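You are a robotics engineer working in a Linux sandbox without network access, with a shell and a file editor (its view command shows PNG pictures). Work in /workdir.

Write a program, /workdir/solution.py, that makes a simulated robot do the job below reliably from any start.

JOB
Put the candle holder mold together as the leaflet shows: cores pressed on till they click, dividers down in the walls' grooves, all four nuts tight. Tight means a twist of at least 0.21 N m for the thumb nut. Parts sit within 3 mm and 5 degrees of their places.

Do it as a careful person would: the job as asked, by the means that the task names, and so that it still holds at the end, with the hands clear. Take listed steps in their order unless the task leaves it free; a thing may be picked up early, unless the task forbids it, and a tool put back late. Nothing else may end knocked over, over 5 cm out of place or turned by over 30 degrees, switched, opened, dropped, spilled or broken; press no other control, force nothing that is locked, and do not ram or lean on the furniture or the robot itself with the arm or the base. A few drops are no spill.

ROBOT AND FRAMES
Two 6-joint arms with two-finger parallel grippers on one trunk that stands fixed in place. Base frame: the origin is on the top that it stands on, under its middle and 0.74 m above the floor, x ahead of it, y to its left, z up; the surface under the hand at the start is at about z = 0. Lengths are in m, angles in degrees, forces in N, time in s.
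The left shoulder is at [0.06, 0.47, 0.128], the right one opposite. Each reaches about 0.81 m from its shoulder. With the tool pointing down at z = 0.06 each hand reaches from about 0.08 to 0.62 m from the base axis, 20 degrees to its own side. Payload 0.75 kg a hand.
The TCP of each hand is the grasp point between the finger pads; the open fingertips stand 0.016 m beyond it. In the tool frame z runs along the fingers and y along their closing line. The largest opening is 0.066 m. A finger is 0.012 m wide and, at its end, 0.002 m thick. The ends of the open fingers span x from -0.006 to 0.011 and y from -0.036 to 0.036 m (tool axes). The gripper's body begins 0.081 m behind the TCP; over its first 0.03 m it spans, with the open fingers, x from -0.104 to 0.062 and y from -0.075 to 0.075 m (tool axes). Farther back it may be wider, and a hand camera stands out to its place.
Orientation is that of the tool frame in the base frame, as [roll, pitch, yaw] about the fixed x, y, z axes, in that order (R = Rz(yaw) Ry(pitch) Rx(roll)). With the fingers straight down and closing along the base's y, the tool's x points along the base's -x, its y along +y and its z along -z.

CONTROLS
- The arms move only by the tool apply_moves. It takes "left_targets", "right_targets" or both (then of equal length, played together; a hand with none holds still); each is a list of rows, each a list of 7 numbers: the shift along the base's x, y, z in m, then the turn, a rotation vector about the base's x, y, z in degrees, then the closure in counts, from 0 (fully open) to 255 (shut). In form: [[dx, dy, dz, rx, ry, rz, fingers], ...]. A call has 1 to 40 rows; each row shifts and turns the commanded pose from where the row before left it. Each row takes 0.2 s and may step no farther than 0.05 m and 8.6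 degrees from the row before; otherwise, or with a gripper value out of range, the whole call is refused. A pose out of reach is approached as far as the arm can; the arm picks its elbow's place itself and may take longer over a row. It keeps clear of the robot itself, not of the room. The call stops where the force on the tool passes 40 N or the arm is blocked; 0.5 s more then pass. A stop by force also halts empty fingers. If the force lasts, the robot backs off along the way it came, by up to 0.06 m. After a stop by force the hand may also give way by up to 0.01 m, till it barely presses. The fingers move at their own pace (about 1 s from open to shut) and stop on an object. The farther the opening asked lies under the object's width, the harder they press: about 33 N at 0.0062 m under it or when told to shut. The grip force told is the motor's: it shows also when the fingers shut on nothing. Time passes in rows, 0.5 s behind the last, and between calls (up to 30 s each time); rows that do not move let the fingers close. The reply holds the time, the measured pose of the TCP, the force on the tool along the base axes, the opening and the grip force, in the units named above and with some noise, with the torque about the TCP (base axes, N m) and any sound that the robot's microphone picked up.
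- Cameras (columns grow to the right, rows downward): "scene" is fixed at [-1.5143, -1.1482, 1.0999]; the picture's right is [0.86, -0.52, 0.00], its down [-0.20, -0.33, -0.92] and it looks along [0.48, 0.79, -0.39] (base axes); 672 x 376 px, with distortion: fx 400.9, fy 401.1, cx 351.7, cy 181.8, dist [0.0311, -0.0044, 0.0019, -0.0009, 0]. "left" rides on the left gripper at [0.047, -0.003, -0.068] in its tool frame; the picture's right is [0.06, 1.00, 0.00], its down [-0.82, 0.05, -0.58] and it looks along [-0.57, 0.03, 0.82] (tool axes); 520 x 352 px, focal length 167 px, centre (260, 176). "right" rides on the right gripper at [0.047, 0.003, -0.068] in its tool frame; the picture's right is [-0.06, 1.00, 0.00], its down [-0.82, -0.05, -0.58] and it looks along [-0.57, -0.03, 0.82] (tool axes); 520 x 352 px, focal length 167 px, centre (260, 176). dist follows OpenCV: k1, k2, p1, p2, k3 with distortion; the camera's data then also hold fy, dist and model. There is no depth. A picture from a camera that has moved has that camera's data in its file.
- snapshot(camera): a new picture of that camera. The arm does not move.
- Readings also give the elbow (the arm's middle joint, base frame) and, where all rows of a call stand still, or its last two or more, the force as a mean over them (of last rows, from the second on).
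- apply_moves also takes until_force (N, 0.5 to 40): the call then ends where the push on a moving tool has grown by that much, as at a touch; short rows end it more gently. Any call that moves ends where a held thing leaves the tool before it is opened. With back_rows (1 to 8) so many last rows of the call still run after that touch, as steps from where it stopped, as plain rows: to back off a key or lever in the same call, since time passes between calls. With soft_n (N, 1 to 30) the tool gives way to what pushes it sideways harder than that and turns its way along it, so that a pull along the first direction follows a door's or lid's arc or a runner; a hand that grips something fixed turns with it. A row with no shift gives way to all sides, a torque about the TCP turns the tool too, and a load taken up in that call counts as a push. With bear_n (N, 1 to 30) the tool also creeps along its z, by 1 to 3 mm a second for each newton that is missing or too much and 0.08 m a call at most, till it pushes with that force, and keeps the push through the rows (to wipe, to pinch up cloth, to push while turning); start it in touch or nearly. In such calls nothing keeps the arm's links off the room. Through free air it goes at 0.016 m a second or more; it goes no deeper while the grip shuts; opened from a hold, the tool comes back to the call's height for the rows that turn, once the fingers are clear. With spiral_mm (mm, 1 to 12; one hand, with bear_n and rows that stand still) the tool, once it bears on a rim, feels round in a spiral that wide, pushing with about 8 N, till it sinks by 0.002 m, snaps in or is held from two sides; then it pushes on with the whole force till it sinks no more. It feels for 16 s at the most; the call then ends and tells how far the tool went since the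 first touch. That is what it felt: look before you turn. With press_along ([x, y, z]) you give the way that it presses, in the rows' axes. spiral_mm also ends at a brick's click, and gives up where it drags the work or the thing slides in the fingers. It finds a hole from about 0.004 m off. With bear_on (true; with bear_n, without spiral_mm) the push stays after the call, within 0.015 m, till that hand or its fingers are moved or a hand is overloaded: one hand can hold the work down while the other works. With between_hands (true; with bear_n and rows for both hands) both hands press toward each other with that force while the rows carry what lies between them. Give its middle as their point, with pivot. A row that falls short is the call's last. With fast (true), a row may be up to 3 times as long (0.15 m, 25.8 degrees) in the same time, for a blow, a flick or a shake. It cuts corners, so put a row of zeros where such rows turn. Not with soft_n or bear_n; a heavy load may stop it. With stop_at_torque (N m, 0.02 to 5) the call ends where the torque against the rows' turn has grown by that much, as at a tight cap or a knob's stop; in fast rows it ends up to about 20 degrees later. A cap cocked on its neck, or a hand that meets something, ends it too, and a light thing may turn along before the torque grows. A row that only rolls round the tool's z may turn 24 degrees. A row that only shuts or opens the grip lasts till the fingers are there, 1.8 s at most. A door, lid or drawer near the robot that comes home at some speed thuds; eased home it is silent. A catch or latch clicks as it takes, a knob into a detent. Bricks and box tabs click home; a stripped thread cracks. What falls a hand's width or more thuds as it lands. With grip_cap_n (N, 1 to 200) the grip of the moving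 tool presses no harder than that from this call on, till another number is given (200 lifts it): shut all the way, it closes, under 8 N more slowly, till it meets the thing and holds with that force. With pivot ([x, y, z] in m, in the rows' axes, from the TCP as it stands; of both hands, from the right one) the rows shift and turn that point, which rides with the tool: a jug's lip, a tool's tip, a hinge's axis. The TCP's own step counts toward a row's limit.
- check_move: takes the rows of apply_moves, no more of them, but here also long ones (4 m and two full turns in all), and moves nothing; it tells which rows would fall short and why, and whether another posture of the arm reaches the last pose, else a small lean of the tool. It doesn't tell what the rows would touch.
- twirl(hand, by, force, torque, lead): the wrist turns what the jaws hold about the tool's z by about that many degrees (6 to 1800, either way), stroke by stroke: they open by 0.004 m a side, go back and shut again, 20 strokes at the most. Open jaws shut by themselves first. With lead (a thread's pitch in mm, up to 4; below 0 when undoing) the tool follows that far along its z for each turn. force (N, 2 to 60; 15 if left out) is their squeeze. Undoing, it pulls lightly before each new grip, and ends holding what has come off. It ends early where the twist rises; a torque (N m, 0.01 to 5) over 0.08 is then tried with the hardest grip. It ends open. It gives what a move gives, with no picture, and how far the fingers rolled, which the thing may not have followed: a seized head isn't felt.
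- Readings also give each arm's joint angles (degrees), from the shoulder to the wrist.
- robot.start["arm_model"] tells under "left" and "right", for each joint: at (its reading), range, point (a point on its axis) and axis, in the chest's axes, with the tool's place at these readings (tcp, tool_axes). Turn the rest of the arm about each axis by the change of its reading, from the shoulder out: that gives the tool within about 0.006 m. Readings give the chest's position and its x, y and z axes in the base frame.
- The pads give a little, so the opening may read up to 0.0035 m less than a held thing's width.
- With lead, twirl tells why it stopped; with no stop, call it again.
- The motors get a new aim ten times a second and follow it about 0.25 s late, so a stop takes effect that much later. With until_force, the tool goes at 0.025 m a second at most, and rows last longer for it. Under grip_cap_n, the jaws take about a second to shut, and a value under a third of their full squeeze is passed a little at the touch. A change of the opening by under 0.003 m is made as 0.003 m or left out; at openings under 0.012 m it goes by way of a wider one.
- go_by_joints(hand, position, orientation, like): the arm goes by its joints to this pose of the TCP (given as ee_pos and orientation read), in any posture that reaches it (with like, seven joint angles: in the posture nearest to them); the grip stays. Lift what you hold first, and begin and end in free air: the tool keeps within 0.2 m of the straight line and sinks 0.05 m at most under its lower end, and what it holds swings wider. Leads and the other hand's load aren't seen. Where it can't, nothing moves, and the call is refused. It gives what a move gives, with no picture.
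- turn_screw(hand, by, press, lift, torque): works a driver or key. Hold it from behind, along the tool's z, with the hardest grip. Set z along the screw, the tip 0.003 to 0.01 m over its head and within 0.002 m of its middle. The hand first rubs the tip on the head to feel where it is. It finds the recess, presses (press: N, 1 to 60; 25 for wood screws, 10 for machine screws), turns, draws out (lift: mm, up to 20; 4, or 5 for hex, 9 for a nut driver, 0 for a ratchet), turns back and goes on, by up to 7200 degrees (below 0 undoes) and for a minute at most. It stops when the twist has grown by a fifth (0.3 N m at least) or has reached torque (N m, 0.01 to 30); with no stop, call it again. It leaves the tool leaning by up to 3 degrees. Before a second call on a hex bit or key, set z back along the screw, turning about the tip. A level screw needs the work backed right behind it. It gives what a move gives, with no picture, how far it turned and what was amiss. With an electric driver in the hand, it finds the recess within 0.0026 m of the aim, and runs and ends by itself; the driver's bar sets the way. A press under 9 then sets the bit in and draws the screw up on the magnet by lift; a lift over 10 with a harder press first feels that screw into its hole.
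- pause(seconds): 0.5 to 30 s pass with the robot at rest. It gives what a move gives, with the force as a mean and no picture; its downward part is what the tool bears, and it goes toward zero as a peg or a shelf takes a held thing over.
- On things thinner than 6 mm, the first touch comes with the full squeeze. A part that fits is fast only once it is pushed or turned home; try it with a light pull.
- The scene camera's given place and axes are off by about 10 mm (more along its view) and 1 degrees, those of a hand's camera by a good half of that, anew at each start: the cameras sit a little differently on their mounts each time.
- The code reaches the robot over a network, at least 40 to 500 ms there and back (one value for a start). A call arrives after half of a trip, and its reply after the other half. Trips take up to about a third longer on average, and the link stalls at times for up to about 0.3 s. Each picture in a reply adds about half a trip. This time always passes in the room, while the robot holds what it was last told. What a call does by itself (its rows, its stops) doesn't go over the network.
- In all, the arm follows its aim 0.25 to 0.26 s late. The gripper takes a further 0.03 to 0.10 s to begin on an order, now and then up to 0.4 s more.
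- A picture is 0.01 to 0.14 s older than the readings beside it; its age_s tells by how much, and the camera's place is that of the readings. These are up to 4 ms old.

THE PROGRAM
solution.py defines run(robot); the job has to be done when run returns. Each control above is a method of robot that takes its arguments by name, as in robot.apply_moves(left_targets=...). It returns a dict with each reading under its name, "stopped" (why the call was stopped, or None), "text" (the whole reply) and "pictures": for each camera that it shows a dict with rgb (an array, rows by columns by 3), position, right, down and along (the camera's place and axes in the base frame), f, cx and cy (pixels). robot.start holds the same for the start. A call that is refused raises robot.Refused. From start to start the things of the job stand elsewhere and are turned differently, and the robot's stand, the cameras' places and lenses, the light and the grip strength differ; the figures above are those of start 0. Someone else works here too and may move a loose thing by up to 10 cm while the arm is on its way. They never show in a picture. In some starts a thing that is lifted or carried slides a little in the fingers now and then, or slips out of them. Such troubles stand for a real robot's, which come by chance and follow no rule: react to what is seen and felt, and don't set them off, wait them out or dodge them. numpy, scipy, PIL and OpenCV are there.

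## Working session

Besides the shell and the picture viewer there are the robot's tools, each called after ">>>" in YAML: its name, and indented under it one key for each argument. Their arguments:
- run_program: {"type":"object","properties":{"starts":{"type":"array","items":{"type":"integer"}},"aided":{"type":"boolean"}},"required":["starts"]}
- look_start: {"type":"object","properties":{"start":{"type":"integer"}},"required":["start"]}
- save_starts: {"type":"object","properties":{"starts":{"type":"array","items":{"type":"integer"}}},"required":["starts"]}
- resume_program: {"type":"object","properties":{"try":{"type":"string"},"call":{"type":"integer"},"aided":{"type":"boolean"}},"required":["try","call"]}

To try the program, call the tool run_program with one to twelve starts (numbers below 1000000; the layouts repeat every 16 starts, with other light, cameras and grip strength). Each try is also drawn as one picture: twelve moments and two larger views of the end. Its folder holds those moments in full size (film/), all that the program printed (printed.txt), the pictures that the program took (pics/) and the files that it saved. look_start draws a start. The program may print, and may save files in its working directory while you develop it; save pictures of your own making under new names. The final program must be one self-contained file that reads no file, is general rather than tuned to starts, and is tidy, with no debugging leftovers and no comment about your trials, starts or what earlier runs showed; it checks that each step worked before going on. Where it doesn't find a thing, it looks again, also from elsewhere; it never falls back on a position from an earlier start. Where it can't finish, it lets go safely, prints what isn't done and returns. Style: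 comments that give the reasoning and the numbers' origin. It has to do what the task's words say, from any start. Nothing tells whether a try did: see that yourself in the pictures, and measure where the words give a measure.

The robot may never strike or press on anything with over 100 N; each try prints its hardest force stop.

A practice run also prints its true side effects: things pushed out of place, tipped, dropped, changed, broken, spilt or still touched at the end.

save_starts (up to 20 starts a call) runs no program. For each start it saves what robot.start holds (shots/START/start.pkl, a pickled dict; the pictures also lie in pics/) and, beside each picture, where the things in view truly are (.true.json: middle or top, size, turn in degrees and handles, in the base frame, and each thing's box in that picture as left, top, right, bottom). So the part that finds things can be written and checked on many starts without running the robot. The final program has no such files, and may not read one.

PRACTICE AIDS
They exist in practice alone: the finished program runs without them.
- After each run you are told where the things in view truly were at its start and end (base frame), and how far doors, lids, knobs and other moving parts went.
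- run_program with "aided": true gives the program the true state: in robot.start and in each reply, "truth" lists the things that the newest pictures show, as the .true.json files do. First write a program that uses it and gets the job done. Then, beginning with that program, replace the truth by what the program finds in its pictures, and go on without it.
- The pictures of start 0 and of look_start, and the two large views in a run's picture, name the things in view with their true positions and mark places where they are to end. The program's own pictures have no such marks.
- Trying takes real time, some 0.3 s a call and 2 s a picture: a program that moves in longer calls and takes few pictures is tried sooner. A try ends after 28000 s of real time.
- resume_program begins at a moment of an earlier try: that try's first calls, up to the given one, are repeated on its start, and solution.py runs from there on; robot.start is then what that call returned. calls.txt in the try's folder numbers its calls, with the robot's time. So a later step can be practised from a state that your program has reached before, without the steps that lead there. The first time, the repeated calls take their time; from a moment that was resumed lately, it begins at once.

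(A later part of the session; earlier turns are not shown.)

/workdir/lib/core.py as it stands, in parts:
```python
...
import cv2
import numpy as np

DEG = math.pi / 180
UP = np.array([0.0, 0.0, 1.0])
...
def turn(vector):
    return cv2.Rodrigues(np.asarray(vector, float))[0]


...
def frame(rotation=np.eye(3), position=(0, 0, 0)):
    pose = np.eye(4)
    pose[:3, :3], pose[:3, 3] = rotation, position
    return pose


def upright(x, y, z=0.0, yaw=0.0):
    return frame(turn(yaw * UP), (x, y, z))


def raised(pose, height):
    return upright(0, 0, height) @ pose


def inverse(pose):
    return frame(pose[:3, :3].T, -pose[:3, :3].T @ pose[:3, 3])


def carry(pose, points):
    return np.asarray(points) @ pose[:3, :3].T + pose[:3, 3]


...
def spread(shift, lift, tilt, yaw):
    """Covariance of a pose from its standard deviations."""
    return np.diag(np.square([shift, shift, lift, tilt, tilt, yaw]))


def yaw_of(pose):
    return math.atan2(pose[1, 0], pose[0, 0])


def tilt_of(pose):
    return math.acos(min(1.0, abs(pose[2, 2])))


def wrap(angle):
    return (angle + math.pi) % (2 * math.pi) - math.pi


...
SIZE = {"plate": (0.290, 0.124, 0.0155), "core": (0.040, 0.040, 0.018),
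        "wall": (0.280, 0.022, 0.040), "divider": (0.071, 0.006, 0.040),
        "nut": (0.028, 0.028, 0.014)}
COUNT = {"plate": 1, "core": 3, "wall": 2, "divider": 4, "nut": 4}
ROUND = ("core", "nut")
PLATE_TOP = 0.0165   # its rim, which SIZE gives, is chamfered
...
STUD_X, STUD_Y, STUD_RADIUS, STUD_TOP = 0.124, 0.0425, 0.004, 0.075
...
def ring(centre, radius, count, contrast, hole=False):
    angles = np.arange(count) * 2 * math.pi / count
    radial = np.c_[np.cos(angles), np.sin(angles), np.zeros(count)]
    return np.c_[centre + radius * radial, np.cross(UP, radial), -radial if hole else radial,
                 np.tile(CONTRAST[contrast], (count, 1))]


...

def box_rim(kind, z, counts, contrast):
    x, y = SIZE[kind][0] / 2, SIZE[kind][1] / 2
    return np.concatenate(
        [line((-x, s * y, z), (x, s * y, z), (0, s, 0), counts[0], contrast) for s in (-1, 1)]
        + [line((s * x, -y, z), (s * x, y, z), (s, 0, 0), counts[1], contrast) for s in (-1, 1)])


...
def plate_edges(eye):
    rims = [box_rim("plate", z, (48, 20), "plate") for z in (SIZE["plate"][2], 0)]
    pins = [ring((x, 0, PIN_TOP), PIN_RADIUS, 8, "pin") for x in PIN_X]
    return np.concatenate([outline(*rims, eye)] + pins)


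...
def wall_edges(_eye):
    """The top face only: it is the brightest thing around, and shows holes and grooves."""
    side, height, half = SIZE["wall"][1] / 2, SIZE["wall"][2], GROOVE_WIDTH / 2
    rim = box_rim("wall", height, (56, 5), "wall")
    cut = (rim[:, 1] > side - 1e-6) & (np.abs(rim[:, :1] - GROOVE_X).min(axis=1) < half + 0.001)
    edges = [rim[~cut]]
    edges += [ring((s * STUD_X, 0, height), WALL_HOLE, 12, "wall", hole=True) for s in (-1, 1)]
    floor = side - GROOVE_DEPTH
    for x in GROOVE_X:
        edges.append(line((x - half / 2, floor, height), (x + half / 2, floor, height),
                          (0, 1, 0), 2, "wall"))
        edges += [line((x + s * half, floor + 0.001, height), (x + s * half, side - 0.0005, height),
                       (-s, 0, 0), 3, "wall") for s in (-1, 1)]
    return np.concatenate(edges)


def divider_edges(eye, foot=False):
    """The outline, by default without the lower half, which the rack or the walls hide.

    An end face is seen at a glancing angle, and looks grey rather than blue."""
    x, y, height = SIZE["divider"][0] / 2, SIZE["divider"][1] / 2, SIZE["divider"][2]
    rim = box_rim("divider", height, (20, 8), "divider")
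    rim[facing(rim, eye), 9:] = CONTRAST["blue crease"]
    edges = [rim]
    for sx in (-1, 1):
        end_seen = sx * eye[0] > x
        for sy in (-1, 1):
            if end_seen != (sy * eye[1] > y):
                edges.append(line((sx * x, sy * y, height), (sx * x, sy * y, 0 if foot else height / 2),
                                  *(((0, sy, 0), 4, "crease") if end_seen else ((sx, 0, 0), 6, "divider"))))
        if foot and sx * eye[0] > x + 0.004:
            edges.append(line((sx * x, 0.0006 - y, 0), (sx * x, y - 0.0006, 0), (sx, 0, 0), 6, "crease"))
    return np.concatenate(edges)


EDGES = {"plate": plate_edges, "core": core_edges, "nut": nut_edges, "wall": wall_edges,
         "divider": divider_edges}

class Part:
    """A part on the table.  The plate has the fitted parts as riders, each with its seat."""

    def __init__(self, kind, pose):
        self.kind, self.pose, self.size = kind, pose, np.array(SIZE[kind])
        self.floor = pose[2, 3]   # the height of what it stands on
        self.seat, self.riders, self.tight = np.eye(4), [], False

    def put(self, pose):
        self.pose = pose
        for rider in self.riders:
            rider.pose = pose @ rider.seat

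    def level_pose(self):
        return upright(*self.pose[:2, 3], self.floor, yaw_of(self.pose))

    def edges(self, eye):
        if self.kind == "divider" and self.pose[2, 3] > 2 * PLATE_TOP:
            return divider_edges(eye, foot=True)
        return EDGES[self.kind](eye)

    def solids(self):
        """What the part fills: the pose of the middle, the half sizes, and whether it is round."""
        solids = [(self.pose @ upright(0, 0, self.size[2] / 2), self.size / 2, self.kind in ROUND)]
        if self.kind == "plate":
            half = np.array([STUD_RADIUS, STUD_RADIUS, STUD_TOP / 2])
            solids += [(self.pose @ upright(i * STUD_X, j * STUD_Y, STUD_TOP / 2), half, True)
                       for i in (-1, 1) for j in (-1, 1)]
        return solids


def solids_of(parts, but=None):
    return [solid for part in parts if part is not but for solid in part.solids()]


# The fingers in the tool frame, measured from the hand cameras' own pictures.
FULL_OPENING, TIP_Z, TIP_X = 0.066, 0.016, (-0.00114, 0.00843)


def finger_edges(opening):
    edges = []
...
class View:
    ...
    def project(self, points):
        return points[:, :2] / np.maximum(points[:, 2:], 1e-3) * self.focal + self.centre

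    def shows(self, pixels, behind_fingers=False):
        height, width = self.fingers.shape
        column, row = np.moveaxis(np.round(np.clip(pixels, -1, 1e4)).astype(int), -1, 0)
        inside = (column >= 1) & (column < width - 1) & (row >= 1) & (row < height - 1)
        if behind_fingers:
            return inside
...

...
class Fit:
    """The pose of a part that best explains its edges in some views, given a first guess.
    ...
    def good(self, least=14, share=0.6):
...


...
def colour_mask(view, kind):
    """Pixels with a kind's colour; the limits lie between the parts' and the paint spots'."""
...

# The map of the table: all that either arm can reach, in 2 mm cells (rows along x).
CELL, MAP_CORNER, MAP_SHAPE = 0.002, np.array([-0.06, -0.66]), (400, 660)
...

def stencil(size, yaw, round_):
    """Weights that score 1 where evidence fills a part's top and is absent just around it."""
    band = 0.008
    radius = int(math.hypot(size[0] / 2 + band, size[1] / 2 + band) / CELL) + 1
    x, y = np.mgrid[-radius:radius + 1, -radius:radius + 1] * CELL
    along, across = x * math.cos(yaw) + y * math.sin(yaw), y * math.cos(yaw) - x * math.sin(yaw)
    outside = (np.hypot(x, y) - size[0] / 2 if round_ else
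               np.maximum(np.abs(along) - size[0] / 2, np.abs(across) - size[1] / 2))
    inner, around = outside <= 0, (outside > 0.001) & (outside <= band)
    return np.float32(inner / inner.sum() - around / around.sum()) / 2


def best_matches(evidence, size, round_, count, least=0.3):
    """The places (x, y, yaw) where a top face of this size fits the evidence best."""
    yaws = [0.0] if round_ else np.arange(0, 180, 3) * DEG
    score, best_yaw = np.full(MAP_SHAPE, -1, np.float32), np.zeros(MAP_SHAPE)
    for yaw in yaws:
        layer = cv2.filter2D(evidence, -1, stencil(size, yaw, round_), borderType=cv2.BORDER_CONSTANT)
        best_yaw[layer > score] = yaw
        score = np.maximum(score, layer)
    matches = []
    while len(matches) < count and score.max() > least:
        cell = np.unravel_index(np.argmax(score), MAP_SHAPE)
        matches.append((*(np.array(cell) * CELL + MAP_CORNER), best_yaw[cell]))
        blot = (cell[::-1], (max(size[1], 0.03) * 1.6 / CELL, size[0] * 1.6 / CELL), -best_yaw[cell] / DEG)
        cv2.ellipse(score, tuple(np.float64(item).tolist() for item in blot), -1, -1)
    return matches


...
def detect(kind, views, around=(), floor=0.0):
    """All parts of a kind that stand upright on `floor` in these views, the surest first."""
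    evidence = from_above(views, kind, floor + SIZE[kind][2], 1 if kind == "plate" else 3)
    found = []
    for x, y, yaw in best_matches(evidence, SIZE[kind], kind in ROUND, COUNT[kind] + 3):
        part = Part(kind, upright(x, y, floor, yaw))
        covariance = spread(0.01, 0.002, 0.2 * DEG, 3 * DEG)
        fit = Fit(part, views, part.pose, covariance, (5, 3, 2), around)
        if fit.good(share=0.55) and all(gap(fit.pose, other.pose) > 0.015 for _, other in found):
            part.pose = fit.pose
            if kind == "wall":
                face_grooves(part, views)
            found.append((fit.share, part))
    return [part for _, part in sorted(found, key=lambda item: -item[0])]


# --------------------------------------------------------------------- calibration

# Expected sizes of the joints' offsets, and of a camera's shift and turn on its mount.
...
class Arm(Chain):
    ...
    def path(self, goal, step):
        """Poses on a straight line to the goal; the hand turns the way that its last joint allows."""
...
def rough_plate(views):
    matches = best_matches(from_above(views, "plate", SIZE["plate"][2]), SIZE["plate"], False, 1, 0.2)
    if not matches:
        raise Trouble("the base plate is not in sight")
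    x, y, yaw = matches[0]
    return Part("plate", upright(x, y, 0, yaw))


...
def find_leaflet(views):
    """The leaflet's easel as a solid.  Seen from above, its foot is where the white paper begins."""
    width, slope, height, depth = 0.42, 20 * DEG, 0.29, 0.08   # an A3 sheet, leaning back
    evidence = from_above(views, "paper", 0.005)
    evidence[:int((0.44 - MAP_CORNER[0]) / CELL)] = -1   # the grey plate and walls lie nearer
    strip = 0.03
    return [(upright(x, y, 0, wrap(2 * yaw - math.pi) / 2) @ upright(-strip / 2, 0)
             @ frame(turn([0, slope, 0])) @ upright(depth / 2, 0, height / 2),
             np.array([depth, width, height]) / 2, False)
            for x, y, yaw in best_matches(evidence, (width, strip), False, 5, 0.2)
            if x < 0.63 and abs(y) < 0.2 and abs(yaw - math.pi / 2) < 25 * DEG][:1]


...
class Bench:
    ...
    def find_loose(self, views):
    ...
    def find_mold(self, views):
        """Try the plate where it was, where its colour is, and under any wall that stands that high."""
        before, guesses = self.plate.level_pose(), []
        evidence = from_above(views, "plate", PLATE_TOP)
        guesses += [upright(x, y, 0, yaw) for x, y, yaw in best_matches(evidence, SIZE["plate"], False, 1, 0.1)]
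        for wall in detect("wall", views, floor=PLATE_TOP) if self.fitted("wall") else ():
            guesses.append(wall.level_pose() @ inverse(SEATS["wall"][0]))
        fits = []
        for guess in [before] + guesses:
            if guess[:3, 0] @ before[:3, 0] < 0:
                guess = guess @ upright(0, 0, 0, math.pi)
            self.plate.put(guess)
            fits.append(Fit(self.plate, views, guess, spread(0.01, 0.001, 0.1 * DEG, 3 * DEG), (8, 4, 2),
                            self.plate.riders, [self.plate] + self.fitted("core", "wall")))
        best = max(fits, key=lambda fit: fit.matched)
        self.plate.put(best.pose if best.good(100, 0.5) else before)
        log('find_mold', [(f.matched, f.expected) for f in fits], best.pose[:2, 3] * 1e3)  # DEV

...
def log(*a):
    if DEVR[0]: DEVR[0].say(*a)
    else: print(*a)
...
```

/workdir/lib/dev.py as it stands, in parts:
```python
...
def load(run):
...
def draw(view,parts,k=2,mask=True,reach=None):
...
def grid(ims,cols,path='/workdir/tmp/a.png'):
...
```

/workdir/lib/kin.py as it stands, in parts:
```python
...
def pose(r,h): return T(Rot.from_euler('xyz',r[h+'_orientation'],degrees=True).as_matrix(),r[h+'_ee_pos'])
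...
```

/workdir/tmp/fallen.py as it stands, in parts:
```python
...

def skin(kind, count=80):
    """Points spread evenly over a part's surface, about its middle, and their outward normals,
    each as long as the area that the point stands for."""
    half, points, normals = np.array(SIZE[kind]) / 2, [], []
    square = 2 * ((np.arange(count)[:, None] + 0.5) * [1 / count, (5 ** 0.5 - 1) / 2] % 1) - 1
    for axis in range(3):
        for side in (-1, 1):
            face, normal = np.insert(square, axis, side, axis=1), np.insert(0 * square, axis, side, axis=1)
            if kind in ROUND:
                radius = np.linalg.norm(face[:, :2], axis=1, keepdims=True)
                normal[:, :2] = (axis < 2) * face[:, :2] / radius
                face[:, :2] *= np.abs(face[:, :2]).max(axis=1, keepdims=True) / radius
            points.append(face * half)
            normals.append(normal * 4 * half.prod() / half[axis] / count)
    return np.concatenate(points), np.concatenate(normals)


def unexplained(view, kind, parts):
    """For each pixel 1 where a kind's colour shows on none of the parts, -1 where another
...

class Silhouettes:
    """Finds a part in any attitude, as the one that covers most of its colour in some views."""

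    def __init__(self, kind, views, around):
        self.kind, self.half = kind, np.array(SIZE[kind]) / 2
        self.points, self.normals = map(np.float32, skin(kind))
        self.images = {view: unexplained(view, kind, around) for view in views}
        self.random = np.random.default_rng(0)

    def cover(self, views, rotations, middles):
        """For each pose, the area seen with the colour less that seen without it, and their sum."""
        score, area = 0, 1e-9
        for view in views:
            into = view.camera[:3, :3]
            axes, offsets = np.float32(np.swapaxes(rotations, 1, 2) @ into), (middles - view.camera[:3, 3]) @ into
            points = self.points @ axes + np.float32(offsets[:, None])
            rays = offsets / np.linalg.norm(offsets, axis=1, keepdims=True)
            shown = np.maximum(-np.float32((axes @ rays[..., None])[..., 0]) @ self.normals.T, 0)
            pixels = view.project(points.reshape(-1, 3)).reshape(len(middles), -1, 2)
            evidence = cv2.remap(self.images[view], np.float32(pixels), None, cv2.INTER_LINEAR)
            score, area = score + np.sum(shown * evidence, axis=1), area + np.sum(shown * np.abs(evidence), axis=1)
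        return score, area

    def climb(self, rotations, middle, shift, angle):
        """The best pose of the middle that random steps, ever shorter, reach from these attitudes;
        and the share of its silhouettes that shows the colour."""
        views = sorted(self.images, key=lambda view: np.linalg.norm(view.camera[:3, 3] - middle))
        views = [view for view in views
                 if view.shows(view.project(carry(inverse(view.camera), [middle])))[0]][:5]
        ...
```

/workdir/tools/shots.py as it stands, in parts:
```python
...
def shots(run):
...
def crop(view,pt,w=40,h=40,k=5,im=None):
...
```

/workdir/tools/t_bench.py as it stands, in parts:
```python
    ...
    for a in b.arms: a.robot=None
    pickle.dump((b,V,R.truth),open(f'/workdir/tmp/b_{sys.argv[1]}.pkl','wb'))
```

```bash
cd /workdir && cat > tmp/ed.py <<'E'
def sub(f,a,b,n=1):
    f='/workdir/src/'+f if '/' not in f else f
    s=open(f).read(); assert s.count(a)>=1,(f,a); assert n==0 or s.count(a)==n,(f,a,s.count(a)); open(f,'w').write(s.replace(a,b))
def between(f,a,b,new):
    f='/workdir/src/'+f
    s=open(f).read(); i=s.index(a); j=s.index(b,i) if b else len(s); open(f,'w').write(s[:i]+new+s[j:])
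E
python3 - <<'E'
import sys; sys.path.insert(0,'/workdir/tmp')
from ed import *
sub('a_geometry.py','import numpy as np\n','import numpy as np\nfrom scipy.spatial.transform import Rotation\n')
sub('b_parts.py','''        self.seat, self.riders, self.tight = np.eye(4), [], False
''','''        self.seat, self.riders, self.tight, self.fallen = np.eye(4), [], False, False
''')
sub('b_parts.py','''    def edges(self, eye):''','''    def middle(self):
        return self.pose @ upright(0, 0, self.size[2] / 2)

    def edges(self, eye):''')
sub('b_parts.py','''[(self.pose @ upright(0, 0, self.size[2] / 2), self.size / 2,''','''[(self.middle(), self.size / 2,''')
sub('b_parts.py','''def solids_of(parts''','''def skin(kind, count=80):
    """Points spread evenly over a part's surface, about its middle, and their outward normals,
    each as long as the area that its point stands for."""
    half, points, normals = np.array(SIZE[kind]) / 2, [], []
    square = 2 * ((np.arange(count)[:, None] + 0.5) * [1 / count, (5 ** 0.5 - 1) / 2] % 1) - 1
    for axis in range(3):
        for side in (-1, 1):
            face, normal = (np.insert(rows, axis, side, axis=1) for rows in (square, 0 * square))
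            if kind in ROUND:
                radius = np.linalg.norm(face[:, :2], axis=1, keepdims=True)
                normal[:, :2] = (axis < 2) * face[:, :2] / radius
                face[:, :2] *= np.abs(face[:, :2]).max(axis=1, keepdims=True) / radius
            points.append(face * half)
            normals.append(normal * 4 * half.prod() / half[axis] / count)
    return np.concatenate(points), np.concatenate(normals)


def solids_of(parts''')
between('c_vision.py','# The map of the table','def stencil','''def colour_evidence(views, kind, known=()):
    """For each view an image: 1 where a kind's colour shows on none of the known parts, -1 where
    another colour does, and 0 where the fingers or those parts may hide it."""
    images = {}
    for view in views:
        image = images[view] = np.float32(np.where(colour_mask(view, kind), 1, -1))
        for part in known:
            points = carry(inverse(view.camera) @ part.middle(), skin(part.kind)[0])
            pixels = np.int32(view.project(points[points[:, 2] > 0.02]))
            if part.kind != "plate" and len(pixels):
                cover = cv2.fillConvexPoly(np.zeros_like(view.fingers), cv2.convexHull(pixels), 1)
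                cover = cv2.dilate(cover, np.ones((5, 5), np.uint8)) > 0
                image[cover] = np.maximum(image[cover], 0) * (part.kind != kind)
        image[view.fingers > 0] = 0
    return images


# The map of the table: all that either arm can reach, in 2 mm cells (rows along x).
CELL, MAP_CORNER, MAP_SHAPE = 0.002, np.array([-0.06, -0.66]), (400, 660)


def from_above(images, height, doubt=1.0):
    """The images' evidence (-1..1, 0 where unseen) for each cell of the map at this height.

    Only what truly lies at that height falls on the same cell in every view, so a view
    that speaks against a cell counts `doubt` times as much as one that speaks for it."""
    cells = np.moveaxis(np.indices(MAP_SHAPE), 0, -1).reshape(-1, 2) * CELL + MAP_CORNER
    points = np.c_[cells, np.full(len(cells), height)]
    votes, weights = np.zeros(len(cells)), np.zeros(len(cells))
    for view, image in images.items():
        local = carry(inverse(view.camera), points)
        pixels, distance = view.project(local), np.linalg.norm(local, axis=1)
        steep = (view.camera[2, 3] - height) / distance
        seen = (local[:, 2] > 0.02) & (steep > 0.35) & view.shows(pixels)
        column, row = np.round(pixels[seen]).astype(int).T
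        vote = steep[seen] / distance[seen] * image[row, column]
        votes[seen] += np.minimum(vote, doubt * vote)
        weights[seen] += np.abs(vote)
    return np.float32(np.clip(votes / (weights + 1e-9), -1, 1).reshape(MAP_SHAPE))


''')
sub('c_vision.py','''from_above(views, kind, floor + SIZE[kind][2], 1 if kind == "plate" else 3)''','''from_above(colour_evidence(views, kind), floor + SIZE[kind][2], 3)''')
sub('e_survey.py','''    matches = best_matches(from_above(views, "plate", SIZE["plate"][2]), SIZE["plate"], False, 1, 0.2)''','''    evidence = from_above(colour_evidence(views, "plate"), PLATE_TOP)
    matches = best_matches(evidence, SIZE["plate"], False, 1, 0.2)''')
sub('e_survey.py','''from_above(views, "paper", 0.005)''','''from_above(colour_evidence(views, "paper"), 0.005)''')
sub('g_bench.py','''from_above(views, "plate", PLATE_TOP)''','''from_above(colour_evidence(views, "plate"), PLATE_TOP)''')
sub('c_vision.py','''# --------------------------------------------------------------------- calibration
''','''class Silhouettes:
    """Finds a part in any attitude: the pose in which it covers most of its colour in the views."""

    def __init__(self, kind, views, known):
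        self.kind, self.images = kind, colour_evidence(views, kind, known)
        self.points, self.normals = map(np.float32, skin(kind))
        self.random = np.random.default_rng(0)

    def views_of(self, place):
        views = [view for view in self.images
                 if view.shows(view.project(carry(inverse(view.camera), [place])))[0]]
        return sorted(views, key=lambda view: np.linalg.norm(view.camera[:3, 3] - place))[:5]

    def cover(self, views, rotations, middles):
        """For each pose, the area seen with the colour less that seen without it; and all that is seen."""
        score, area = np.zeros(len(middles)), np.full(len(middles), 1e-9)
        for view in views:
            axes = np.float32(np.swapaxes(rotations, 1, 2) @ view.camera[:3, :3])
            places = np.float32(carry(inverse(view.camera), middles))
            toward = (axes @ -places[..., None])[..., 0] / np.linalg.norm(places, axis=1, keepdims=True)
            pixels = view.project((self.points @ axes + places[:, None]).reshape(-1, 3))
            seen = np.maximum(toward @ self.normals.T, 0) * cv2.remap(
                self.images[view], np.float32(pixels).reshape(len(middles), -1, 2), None, cv2.INTER_LINEAR)
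            score += seen.sum(axis=1)
            area += np.abs(seen).sum(axis=1)
        return score, area

    def climb(self, rotation, middle, stride):
        """Improve a pose of the part's middle by random steps, shorter and shorter."""
        views, half = self.views_of(middle), np.array(SIZE[self.kind]) / 2
        radii = np.sqrt(half @ half - half ** 2)
        for length in np.geomspace(stride, 0.0003, 30):
            steps = self.random.normal(0, length, (32, 6)) * (self.random.random((32, 6)) < 0.5)
            steps[0] = 0
            rotations = rotation @ Rotation.from_rotvec(1.5 * steps[:, 3:] / radii).as_matrix()
            middles = middle + steps[:, :3] @ rotation.T
            middles[:, 2] = np.maximum(middles[:, 2], (rotations[:, 2] @ self.points.T).max(axis=1))
            best = np.argmax(self.cover(views, rotations, middles)[0])
            rotation, middle = rotations[best], middles[best]
        return frame(rotation, middle)

    def agreement(self, pose):
        """1 if the part shows its colour in full at this pose of its middle, -1 if nowhere."""
        score, area = self.cover(self.views_of(pose[:3, 3]), pose[None, :3, :3], pose[None, :3, 3])
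        return score[0] / max(area[0], 0.3 * np.linalg.norm(self.normals, axis=1).sum())

    def search(self):
        """The likeliest pose of the part's middle anywhere on the table, or None."""
        heights = np.arange(0.005, 0.09, 0.01)
        layers = np.array([cv2.blur(from_above(self.images, height), (3, 3)) for height in heights])
        blobs = cv2.morphologyEx(np.uint8(layers.max(axis=0) > 0.3), cv2.MORPH_CLOSE, np.ones((7, 7)))
        _, labels, stats, centres = cv2.connectedComponentsWithStats(blobs)
        poses = []
        for label in 1 + np.argsort(-stats[1:, cv2.CC_STAT_AREA])[:5]:
            height = heights[np.argmax(np.maximum(layers[:, labels == label], 0).sum(axis=1))]
            middle = np.r_[centres[label, ::-1] * CELL + MAP_CORNER, height]
            rotations = Rotation.random(600, self.random).as_matrix()
            scores = self.cover(self.views_of(middle), rotations, np.tile(middle, (600, 1)))[0]
            poses += [self.climb(rotations[i], middle, 0.015) for i in np.argsort(-scores)[:4]]
        self.poses = poses  # DEV
        return max(poses, key=self.agreement, default=None)


# --------------------------------------------------------------------- calibration
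''')
E
sh tools/build.sh; cat > tools/t_fallen.py <<'E'
import sys,time; sys.path.insert(0,'/workdir/lib'); sys.path.insert(0,'/workdir/tools')
from core import *; import dev,pickle,shots
def describe(kind,P,t):
    return f"d {((P[:3,3]-t['centre'])*1e3).round(1)} tilt {tilt_of(P)/DEG:.0f}/{t['tilt']}"+('' if kind in ROUND else f" yaw {wrap(2*(yaw_of(P)-t['yaw']*DEG))/2/DEG:.0f} pitch {math.asin(P[2,0])/DEG:.0f}")
def outline(v,kind,P):
    im=np.ascontiguousarray(v.raw[:,:,::-1]).copy(); m=colour_mask(v,kind); im[~m]=im[~m]//2
    im=cv2.resize(im,None,fx=2,fy=2); X=carry(inverse(v.camera)@P,skin(kind,600)[0]); U=v.project(X[X[:,2]>.02])
    if len(U): cv2.polylines(im,[cv2.convexHull(np.int32(U*2+1))],True,(0,255,0),1)
    return shots.crop(v,P[:3,3],130,110,2,im)
ims=[]
for s in sys.argv[1:]:
    b,V,near=pickle.load(open(f'/workdir/runs/019_start{s}/scene.pkl','rb'))
    for p in b.parts: p.fallen=False
    import io,contextlib
    with contextlib.redirect_stdout(io.StringIO()): b.find_loose(V)
    for kind in ('wall','divider','core','nut'):
        short=COUNT[kind]-sum(p.kind==kind for p in b.parts)
        for i in range(short+1):
            t0=time.time(); S=Silhouettes(kind,V,b.parts); P=S.search()
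            if P is None: print(s,kind,'none'); break
            k,t,W=min([n for n in near if n[0]==kind] or [(0,dict(centre=[0,0,0],tilt=0,yaw=0),[])],key=lambda n:np.linalg.norm(n[1]['centre']-P[:3,3]))
            if i==short: print(s,kind,'SPARE',round(S.agreement(P),2),P[:3,3].round(2)); break
            line=f"{s} {kind} {S.agreement(P):.2f} {describe(kind,P,t)} {time.time()-t0:.0f}s"
            ims.append(outline(S.views_of(P[:3,3])[0],kind,P))
            if W:
                N=Silhouettes(kind,W,b.parts); P=N.climb(P[:3,:3],P[:3,3],.005); line+=f" | near{len(W)} {N.agreement(P):.2f} {describe(kind,P,t)}"; ims.append(outline(W[0],kind,P))
            print(line)
            b.loose.append(Part(kind,P@upright(0,0,-SIZE[kind][2]/2)))
dev.grid(ims,6,f'/workdir/tmp/f{sys.argv[1]}.png')
E
export OMP_NUM_THREADS=1; (python3 tools/t_fallen.py 45 46 47 > tmp/o1 2>&1 & python3 tools/t_fallen.py 48 49 50 > tmp/o2 2>&1; wait); cat tmp/o1 tmp/o2
```

```text
45 wall 0.65 d [-4.1  1.5 43.9] tilt 31/90 yaw 1 pitch -14 5s | near3 0.65 d [-7.3  1.4 12. ] tilt 22/90 yaw -0 pitch 0
45 wall SPARE 0.6 [0.67 0.58 0.09]
45 divider 0.98 d [ 1.2  2.2 -0. ] tilt 86/90 yaw -1 pitch 1 6s | near3 0.99 d [ 0.5  1.7 -1.8] tilt 86/90 yaw -1 pitch 1
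45 divider SPARE 0.22 [0.25 0.44 0.07]
45 core SPARE 0.89 [0.57 0.63 0.05]
45 nut 1.00 d [213.  566.1  -5.6] tilt 38/0 5s | near3 0.79 d [210.5 563.5  -9. ] tilt 78/0
45 nut SPARE 0.99 [0.54 0.67 0.08]
46 wall SPARE 0.94 [0.66 0.56 0.14]
46 divider 0.95 d [-1.  -1.3 -1.9] tilt 81/75 yaw 0 pitch -3 6s | near3 0.99 d [ -3.4  -0.6 -13.7] tilt 70/75 yaw -1 pitch -2
46 divider 0.83 d [-5.  -2.1  1.8] tilt 90/90 yaw -0 pitch -3 6s | near3 0.90 d [-4.6 -1.4  0.1] tilt 90/90 yaw -0 pitch 0
46 divider SPARE 0.39 [0.25 0.44 0.04]
46 core SPARE 0.99 [0.56 0.62 0.05]
46 nut SPARE 1.0 [0.46 0.55 0.02]
47 wall 0.71 d [-4.7  0.1 34.4] tilt 34/90 yaw 1 pitch -10 4s | near3 0.36 d [-1.5 18.2 17.8] tilt 10/90 yaw -2 pitch -2
47 wall SPARE 0.58 [0.74 0.64 0.09]
47 divider 0.96 d [-1.8 -1.2 -2.6] tilt 89/90 yaw 2 pitch 3 5s | near3 0.95 d [-1.8 -1.2 -7.4] tilt 88/90 yaw 1 pitch 4
47 divider 0.95 d [-3.2  1.5  2. ] tilt 89/90 yaw -2 pitch 3 5s | near3 0.95 d [-2.6 -0.5  0.1] tilt 90/90 yaw 0 pitch 0
47 divider SPARE 0.35 [0.25 0.49 0.03]
47 core SPARE 0.95 [0.56 0.67 0.07]
47 nut SPARE 1.0 [0.46 0.6  0.02]
48 wall 0.95 d [456.7 269.9 116.2] tilt 77/90 yaw 4 pitch 58 5s | near3 0.00 d [456.7 269.9 116.2] tilt 77/90 yaw 4 pitch 58
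48 wall SPARE 0.86 [0.18 0.29 0.02]
48 divider 0.95 d [ 0.3 -1.   4.2] tilt 86/90 yaw -2 pitch -5 5s | near3 0.91 d [-1.  -2.8  0.6] tilt 88/90 yaw 0 pitch 0
48 divider 0.95 d [ 3.7 -4.2 -2. ] tilt 83/75 yaw 1 pitch -1 6s | near3 0.93 d [  1.4  -2.1 -12. ] tilt 89/75 yaw -3 pitch -4
48 divider SPARE 0.13 [0.45 0.44 0.03]
48 core 0.99 d [ 1.2 -2.1 -0.6] tilt 12/14 6s | near3 0.99 d [-0.2 -3.1 -0.6] tilt 4/14
48 core SPARE 0.98 [0.56 0.6  0.06]
48 nut SPARE 1.0 [0.47 0.54 0.02]
49 wall 1.00 d [442.6 425.  103.3] tilt 81/90 yaw 10 pitch -49 5s | near3 0.00 d [442.6 425.  103.3] tilt 81/90 yaw 10 pitch -49
49 wall SPARE 0.8 [0.76 0.54 0.06]
49 divider 0.84 d [-1.3  2.   1.6] tilt 85/90 yaw -1 pitch 0 5s | near3 0.88 d [-1.7  2.2  0.3] tilt 89/90 yaw -0 pitch -0
49 divider 0.78 d [-2.7  2.8  2.1] tilt 89/90 yaw -1 pitch -3 5s | near3 0.89 d [-2.6  2.1  0.2] tilt 90/90 yaw 0 pitch 0
49 divider SPARE 0.24 [0.2  0.38 0.04]
49 core SPARE 0.83 [0.53 0.61 0.06]
49 nut 0.99 d [360.7 748.4 130.6] tilt 42/0 5s | near3 0.00 d [360.7 748.4 130.6] tilt 42/0
49 nut SPARE 0.99 [0.5  0.64 0.07]
50 wall 0.56 d [407.5 315.4  78.7] tilt 12/90 yaw -17 pitch -6 5s | near3 0.62 d [410.8 327.8  53.8] tilt 27/90 yaw -14 pitch -13
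50 wall SPARE 0.33 [0.35 0.29 0.02]
50 divider 0.88 d [ 4.8 -2.4 -1.3] tilt 77/90 yaw -3 pitch 7 5s | near3 0.94 d [ 5.8 -2.7 -2.3] tilt 82/90 yaw -3 pitch 0
50 divider SPARE 0.49 [0.21 0.48 0.03]
50 core 0.85 d [10.9 -2.2 -1.3] tilt 22/0 5s | near3 0.85 d [10.6 -3.8 -2.4] tilt 31/0
50 core SPARE 0.85 [0.51 0.64 0.09]
50 nut 1.00 d [194.  564.1 -11.7] tilt 57/14 5s | near3 0.00 d [194.  564.1 -11.7] tilt 57/14
50 nut SPARE 0.93 [0.24 0.03 0.03]
```

View /workdir/tmp/f45.png

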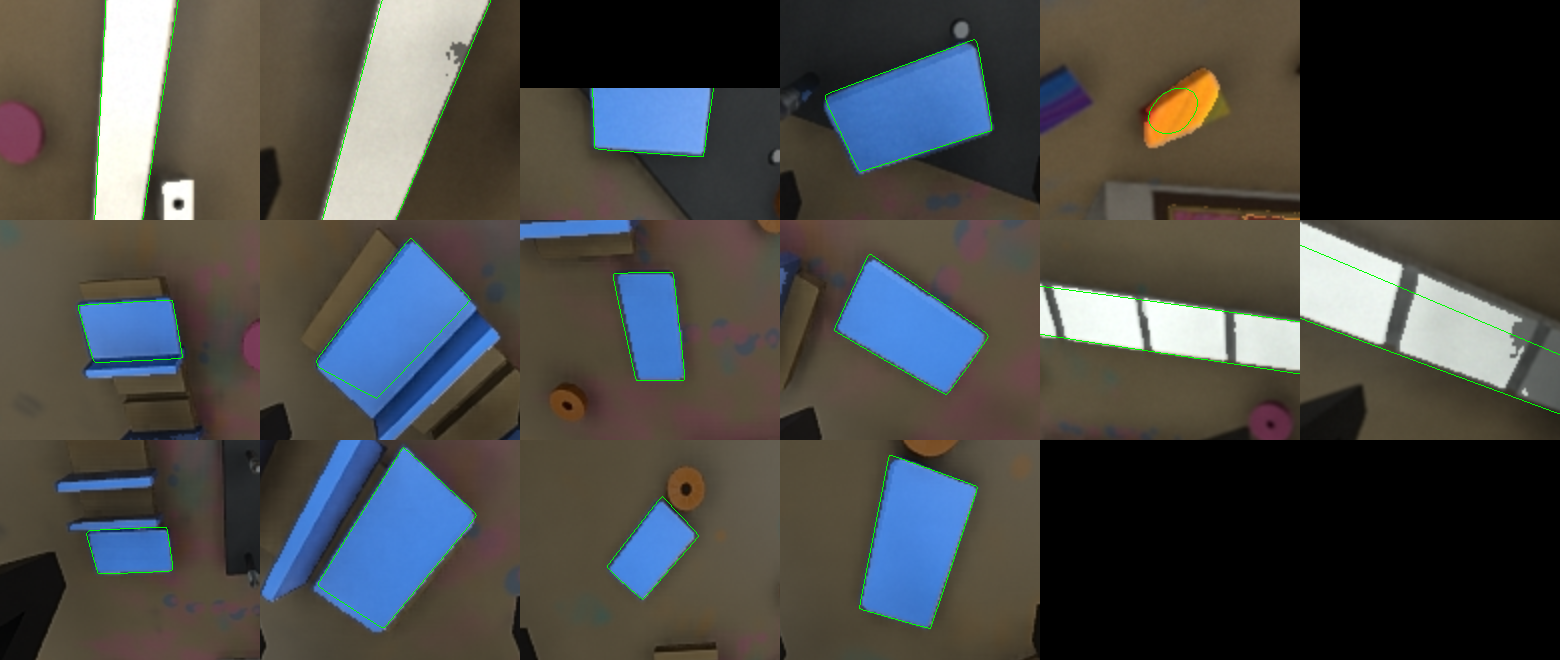

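```bash
cd /workdir && cat > tmp/t4.py <<'E'
import sys; sys.path.insert(0,'/workdir/lib'); sys.path.insert(0,'/workdir/tools')
from core import *; import dev,pickle,shots
ims=[]
for s in (45,47,48,49,50):
    b,V,near=pickle.load(open(f'runs/019_start{s}/scene.pkl','rb'))
    t=[n for n in near if n[0]=='wall'][0][1]
    S=Silhouettes('wall',V,[]); vs=S.views_of(np.array(t['centre']))
    for v in vs[:3]:
        im=np.uint8(np.clip(v.raw*v.arm.balance,0,255))[:,:,::-1].copy(); m=colour_mask(v,'wall'); g=colour_mask(v,'paper')&(v.raw[...,1]*v.arm.balance[1]>120)
        im[m]=im[m]*[.3,1,.3]; im[g&~m]=im[g&~m]*[1,.4,.3]; ims.append(im[:240])
    while len(ims)%3: ims.append(ims[0]*0)
dev.grid(ims,3,'tmp/b.png')
E
python3 tmp/t4.py
```

```text
(no output)
```

View /workdir/tmp/b.png

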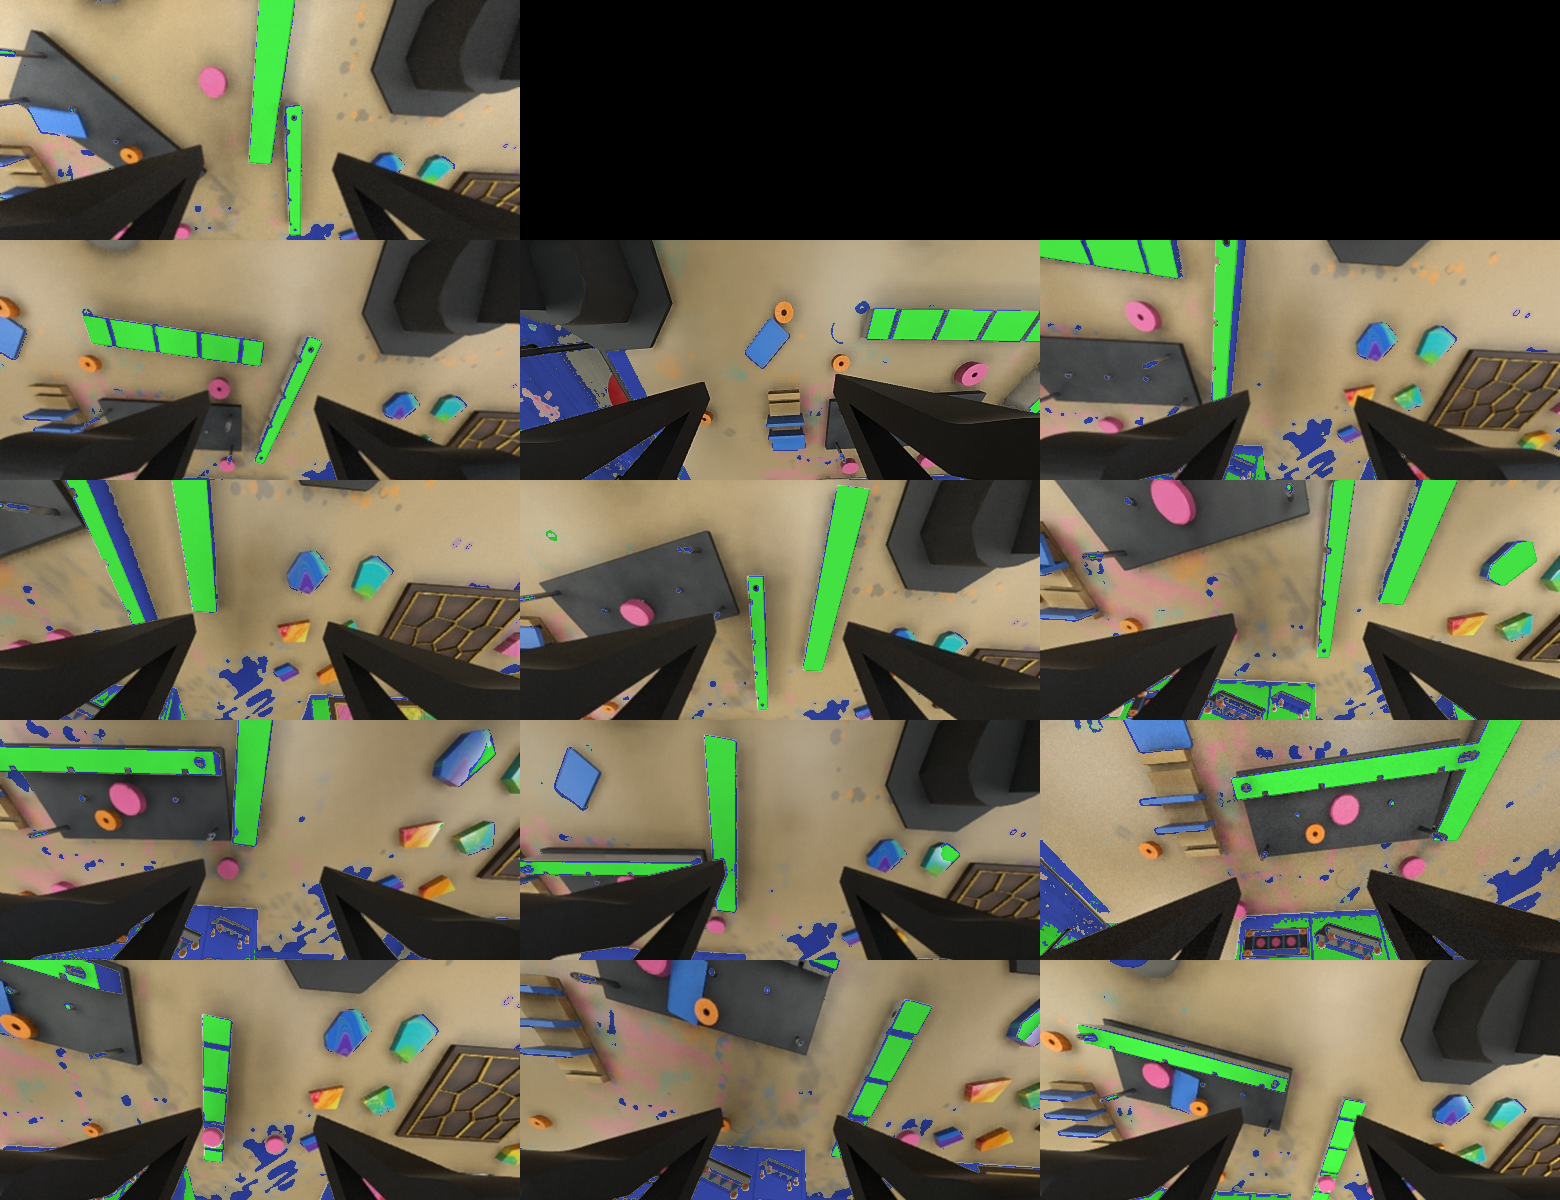

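```bash
cd /workdir && python3 - <<'E'
import sys; sys.path.insert(0,'/workdir/tmp')
from ed import *
sub('a_geometry.py','from scipy.spatial.transform import Rotation\n','')
between('b_parts.py','def skin(','def solids_of(parts','')
between('b_parts.py','def box_rim(','def outline(','''def box_rim(size, z, counts, contrast):
    x, y = size[0] / 2, size[1] / 2
    return np.concatenate(
        [line((-x, s * y, z), (x, s * y, z), (0, s, 0), counts[0], contrast) for s in (-1, 1)]
        + [line((s * x, -y, z), (s * x, y, z), (s, 0, 0), counts[1], contrast) for s in (-1, 1)])


''')
sub('b_parts.py','box_rim("plate", z,','box_rim(SIZE["plate"], z,')
sub('b_parts.py','box_rim("wall", height,','box_rim(SIZE["wall"], height,')
sub('b_parts.py','box_rim("divider", height,','box_rim(SIZE["divider"], height,')
between('b_parts.py','class Part:','def solids_of','''class Part:
    """A part on the table.  The plate has the fitted parts as riders, each with its seat.

    A wall or divider may be `lying` on its side; its frame then has y toward its former top."""

    def __init__(self, kind, pose, lying=False):
        self.kind, self.pose, self.lying = kind, pose, lying
        self.size = np.array(SIZE[kind])[[0, 2, 1] if lying else [0, 1, 2]]
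        self.floor = pose[2, 3]   # the height of what it stands on; None if it lies as it fell
        self.seat, self.riders, self.tight = np.eye(4), [], False

    def put(self, pose):
        self.pose = pose
        for rider in self.riders:
            rider.pose = pose @ rider.seat

    def level_pose(self):
        return upright(*self.pose[:2, 3], self.floor, yaw_of(self.pose))

    def edges(self, eye):
        if self.lying and self.kind == "wall":
            return box_rim(self.size, self.size[2], (56, 9), "wall")
        if self.lying:
            return outline(*(box_rim(self.size, z, (20, 12), "divider") for z in (self.size[2], 0)), eye)
        if self.kind == "divider" and self.pose[2, 3] > 2 * PLATE_TOP:
            return divider_edges(eye, foot=True)
        return EDGES[self.kind](eye)

    def corners(self):
        """Points on the rims of its underside and its top."""
        if self.kind in ROUND:
            rim = ring((0, 0, 0), self.size[0] / 2, 16, self.kind)[:, :3]
        else:
            rim = self.size / 2 * [(-1, -1, 0), (-1, 1, 0), (1, 1, 0), (1, -1, 0)]
        return carry(self.pose, np.r_[rim, rim + self.size * UP])

    def solids(self):
        """What the part fills: the pose of the middle, the half sizes, and whether it is round."""
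        solids = [(self.pose @ upright(0, 0, self.size[2] / 2), self.size / 2, self.kind in ROUND)]
        if self.kind == "plate":
            half = np.array([STUD_RADIUS, STUD_RADIUS, STUD_TOP / 2])
            solids += [(self.pose @ upright(i * STUD_X, j * STUD_Y, STUD_TOP / 2), half, True)
                       for i in (-1, 1) for j in (-1, 1)]
        return solids


''')
sub('c_vision.py','''            points = carry(inverse(view.camera) @ part.middle(), skin(part.kind)[0])
            pixels = np.int32(view.project(points[points[:, 2] > 0.02]))
            if part.kind != "plate" and len(pixels):
                cover = cv2.fillConvexPoly(np.zeros_like(view.fingers), cv2.convexHull(pixels), 1)
''','''            corners = carry(inverse(view.camera), part.corners())
            if part.kind != "plate" and corners[:, 2].min() > 0.01:
                hull = cv2.convexHull(np.int32(view.project(corners)))
                cover = cv2.fillConvexPoly(np.zeros_like(view.fingers), hull, 1)
''')
sub('c_vision.py','''    """The places (x, y, yaw) where a top face of this size fits the evidence best."""''','''    """The places where a top face of this size fits the evidence best: (score, pose on the table)."""''')
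sub('c_vision.py','''matches.append((*(np.array(cell) * CELL + MAP_CORNER), best_yaw[cell]))''','''matches.append((score[cell], upright(*np.array(cell) * CELL + MAP_CORNER, 0, best_yaw[cell])))''')
sub('c_vision.py','''    for x, y, yaw in best_matches(evidence, SIZE[kind], kind in ROUND, COUNT[kind] + 3):
        part = Part(kind, upright(x, y, floor, yaw))''','''    for _, place in best_matches(evidence, SIZE[kind], kind in ROUND, COUNT[kind] + 3):
        part = Part(kind, raised(place, floor))''')
between('c_vision.py','class Silhouettes','# --------------------------------------------------------------------- calibration','''def detect_fallen(kind, views, around, place):
    """The part of a kind that lies near a place as it fell: on other things, tilted or on its side."""
    images, guesses = colour_evidence(views, kind, around), []
    far = np.linalg.norm(CELLS - place[:2], axis=1).reshape(MAP_SHAPE) > 0.15 + SIZE[kind][0] / 2
    for top in np.arange(0.006, 0.085, 0.008):
        evidence = np.where(far, 0, from_above(images, top, 2))
        for lying in (False,) if kind in ROUND else (False, True):
            part = Part(kind, np.eye(4), lying)
            if top > part.size[2] - 0.004:
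                guesses += [(score, part, raised(pose, top))
                            for score, pose in best_matches(evidence, part.size, kind in ROUND, 2, 0.2)]
    found = []
    for _, part, top in sorted(guesses, key=lambda guess: -guess[0])[:6]:
        for roll in np.array([0, -30, 30] if part.lying else [0]) * DEG:
            part.pose = top @ frame(turn([roll, 0, 0])) @ upright(0, 0, -part.size[2])
            fit = Fit(part, views, part.pose, spread(0.01, 0.01, 10 * DEG, 5 * DEG), (8, 5, 3, 2), around)
            log('   fallen?', kind, part.lying, round(_, 2), top[:3, 3] * 1e3, roll / DEG, '->', fit.pose[:3, 3] * 1e3, round(tilt_of(fit.pose) / DEG), fit.matched, round(fit.share, 2)) if VERBOSE else 0  # DEV
            if fit.good(40, 0.6):
                found.append((2 * fit.matched - fit.expected, Part(kind, fit.pose, part.lying)))
    return max(found, key=lambda item: item[0])[1] if found else None


VERBOSE = False  # DEV
''')
sub('c_vision.py','''(400, 660)
''','''(400, 660)
CELLS = np.moveaxis(np.indices(MAP_SHAPE), 0, -1).reshape(-1, 2) * CELL + MAP_CORNER
''')
sub('c_vision.py','''    cells = np.moveaxis(np.indices(MAP_SHAPE), 0, -1).reshape(-1, 2) * CELL + MAP_CORNER
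    points = np.c_[cells, np.full(len(cells), height)]
    votes, weights = np.zeros(len(cells)), np.zeros(len(cells))''','''    points = np.c_[CELLS, np.full(len(CELLS), height)]
    votes, weights = np.zeros(len(CELLS)), np.zeros(len(CELLS))''')
sub('e_survey.py','''    x, y, yaw = matches[0]
    return Part("plate", upright(x, y, 0, yaw))''','''    return Part("plate", matches[0][1])''')
between('e_survey.py','    return [(upright(x, y, 0, wrap',None,'''    for _, foot in best_matches(evidence, (width, strip), False, 5, 0.2):
        foot = foot @ upright(0, 0, 0, -math.pi / 2)
        if foot[0, 3] < 0.63 and abs(foot[1, 3]) < 0.2 and abs(yaw_of(foot)) < 25 * DEG:
            sheet = foot @ upright(-strip / 2, 0) @ frame(turn([0, slope, 0]))
            return [(sheet @ upright(depth / 2, 0, height / 2), np.array([depth, width, height]) / 2, False)]
    return []
''')
sub('g_bench.py','''[upright(x, y, 0, yaw) for x, y, yaw in best_matches(evidence, SIZE["plate"], False, 1, 0.1)]''','''[pose for _, pose in best_matches(evidence, SIZE["plate"], False, 1, 0.1)]''')
E
grep -n "wrap(2" tmp/src_ctx4/e_survey.py; sh tools/build.sh; cat > tools/t_fallen.py <<'E'
import sys,time; sys.path.insert(0,'/workdir/lib'); sys.path.insert(0,'/workdir/tools')
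import core; from core import *; import dev,pickle,shots,io,contextlib,os
core.VERBOSE=bool(os.environ.get('V'))
def describe(p,t):
    P=p.solids()[0][0]; tilt=tilt_of(P)/DEG
    return f"d {((P[:3,3]-t['centre'])*1e3).round(1)} tilt {90-tilt if p.lying else tilt:.0f}/{t['tilt']}"+('' if p.kind in ROUND else f" yaw {wrap(2*(yaw_of(P)-t['yaw']*DEG))/2/DEG:.0f} pitch {math.asin(P[2,0])/DEG:.0f}")
ims=[]
for s in sys.argv[1:]:
    b,V,near=pickle.load(open(f'/workdir/runs/019_start{s}/scene.pkl','rb'))
    for p in b.parts: p.lying=False
    with contextlib.redirect_stdout(io.StringIO()): b.find_loose(V)
    for kind,t,W in near:
        if any(p.kind==kind and np.linalg.norm(p.solids()[0][0][:3,3]-t['centre'])<.014 for p in b.parts): continue
        t0=time.time(); p=detect_fallen(kind,V+W,b.parts,np.array(t['centre'])+[.02,.02,0])
        print(s,kind,t['centre'],describe(p,t) if p else 'NONE',f'{time.time()-t0:.0f}s',flush=True)
        if p:
            b.loose.append(p)
            if W: ims.append(shots.crop(W[0],t['centre'],130,110,2,dev.draw(W[0],[p],2,reach=2)))
dev.grid(ims,6,f'/workdir/tmp/f{sys.argv[1]}.png')
E
export OMP_NUM_THREADS=1; (python3 tools/t_fallen.py 45 46 47 > tmp/o1 2>&1 & python3 tools/t_fallen.py 48 49 50 > tmp/o2 2>&1; wait); cat tmp/o1 tmp/o2
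```

```text
93:    return [(upright(x, y, 0, wrap(2 * yaw - math.pi) / 2) @ upright(-strip / 2, 0)
45 wall [0.118, 0.215, 0.011] d [0.7 0.2 0. ] tilt 90/90 yaw -0 pitch 0 21s
45 divider [0.201, -0.122, 0.02] d [0.5 0.6 0.6] tilt 89/90 yaw -0 pitch 0 22s
45 nut [0.252, -0.021, 0.024] d [ 1.   0.3 -0.1] tilt 1/0 6s
46 divider [0.286, -0.254, 0.024] d [152.2  27.4 -20.7] tilt 88/75 yaw 88 pitch -2 23s
47 wall [0.16, 0.07, 0.011] d [113.6 184.4   8.9] tilt 0/90 yaw 79 pitch -0 22s
47 divider [0.169, -0.23, 0.003] d [-2.7 -0.8 -0.2] tilt 89/90 yaw -0 pitch -1 24s
47 divider [0.371, -0.2, 0.021] d [-2.8 -0.8 -0.1] tilt 87/90 yaw 0 pitch 1 23s
48 wall [0.189, 0.293, 0.011] d [ 1.5 -1.6 -0.6] tilt 90/90 yaw 0 pitch 0 19s
48 divider [0.286, -0.253, 0.024] d [-146.2  -38.8  -20.2] tilt 87/75 yaw 44 pitch -0 22s
48 core [0.225, -0.02, 0.03] d [ 0.2 -3.2  0.1] tilt 14/14 6s
49 wall [0.205, 0.113, 0.011] d [-4.5  1.   0.1] tilt 89/90 yaw 1 pitch -0 21s
49 divider [0.183, -0.304, 0.003] d [-1.6  1.3  0.1] tilt 88/90 yaw 0 pitch -0 23s
49 divider [0.123, -0.104, 0.003] d [-3.   1.4 -0. ] tilt 86/90 yaw 0 pitch 0 22s
49 nut [0.318, -0.111, 0.024] d [-3.6  2.1 -0.4] tilt 1/0 6s
50 wall [0.34, 0.298, 0.011] d [ 8.8 -3.1 -0.5] tilt 90/90 yaw -0 pitch -0 22s
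50 divider [0.206, 0.007, 0.02] d [ 6.2 -1.6  0.6] tilt 89/90 yaw 0 pitch 0 23s
50 core [0.403, 0.289, 0.031] d [ 8.5 -3.1  0.3] tilt 2/0 5s
50 nut [0.23, 0.032, 0.027] d [ 5.8 -2.4 -0.2] tilt 13/14 6s
```

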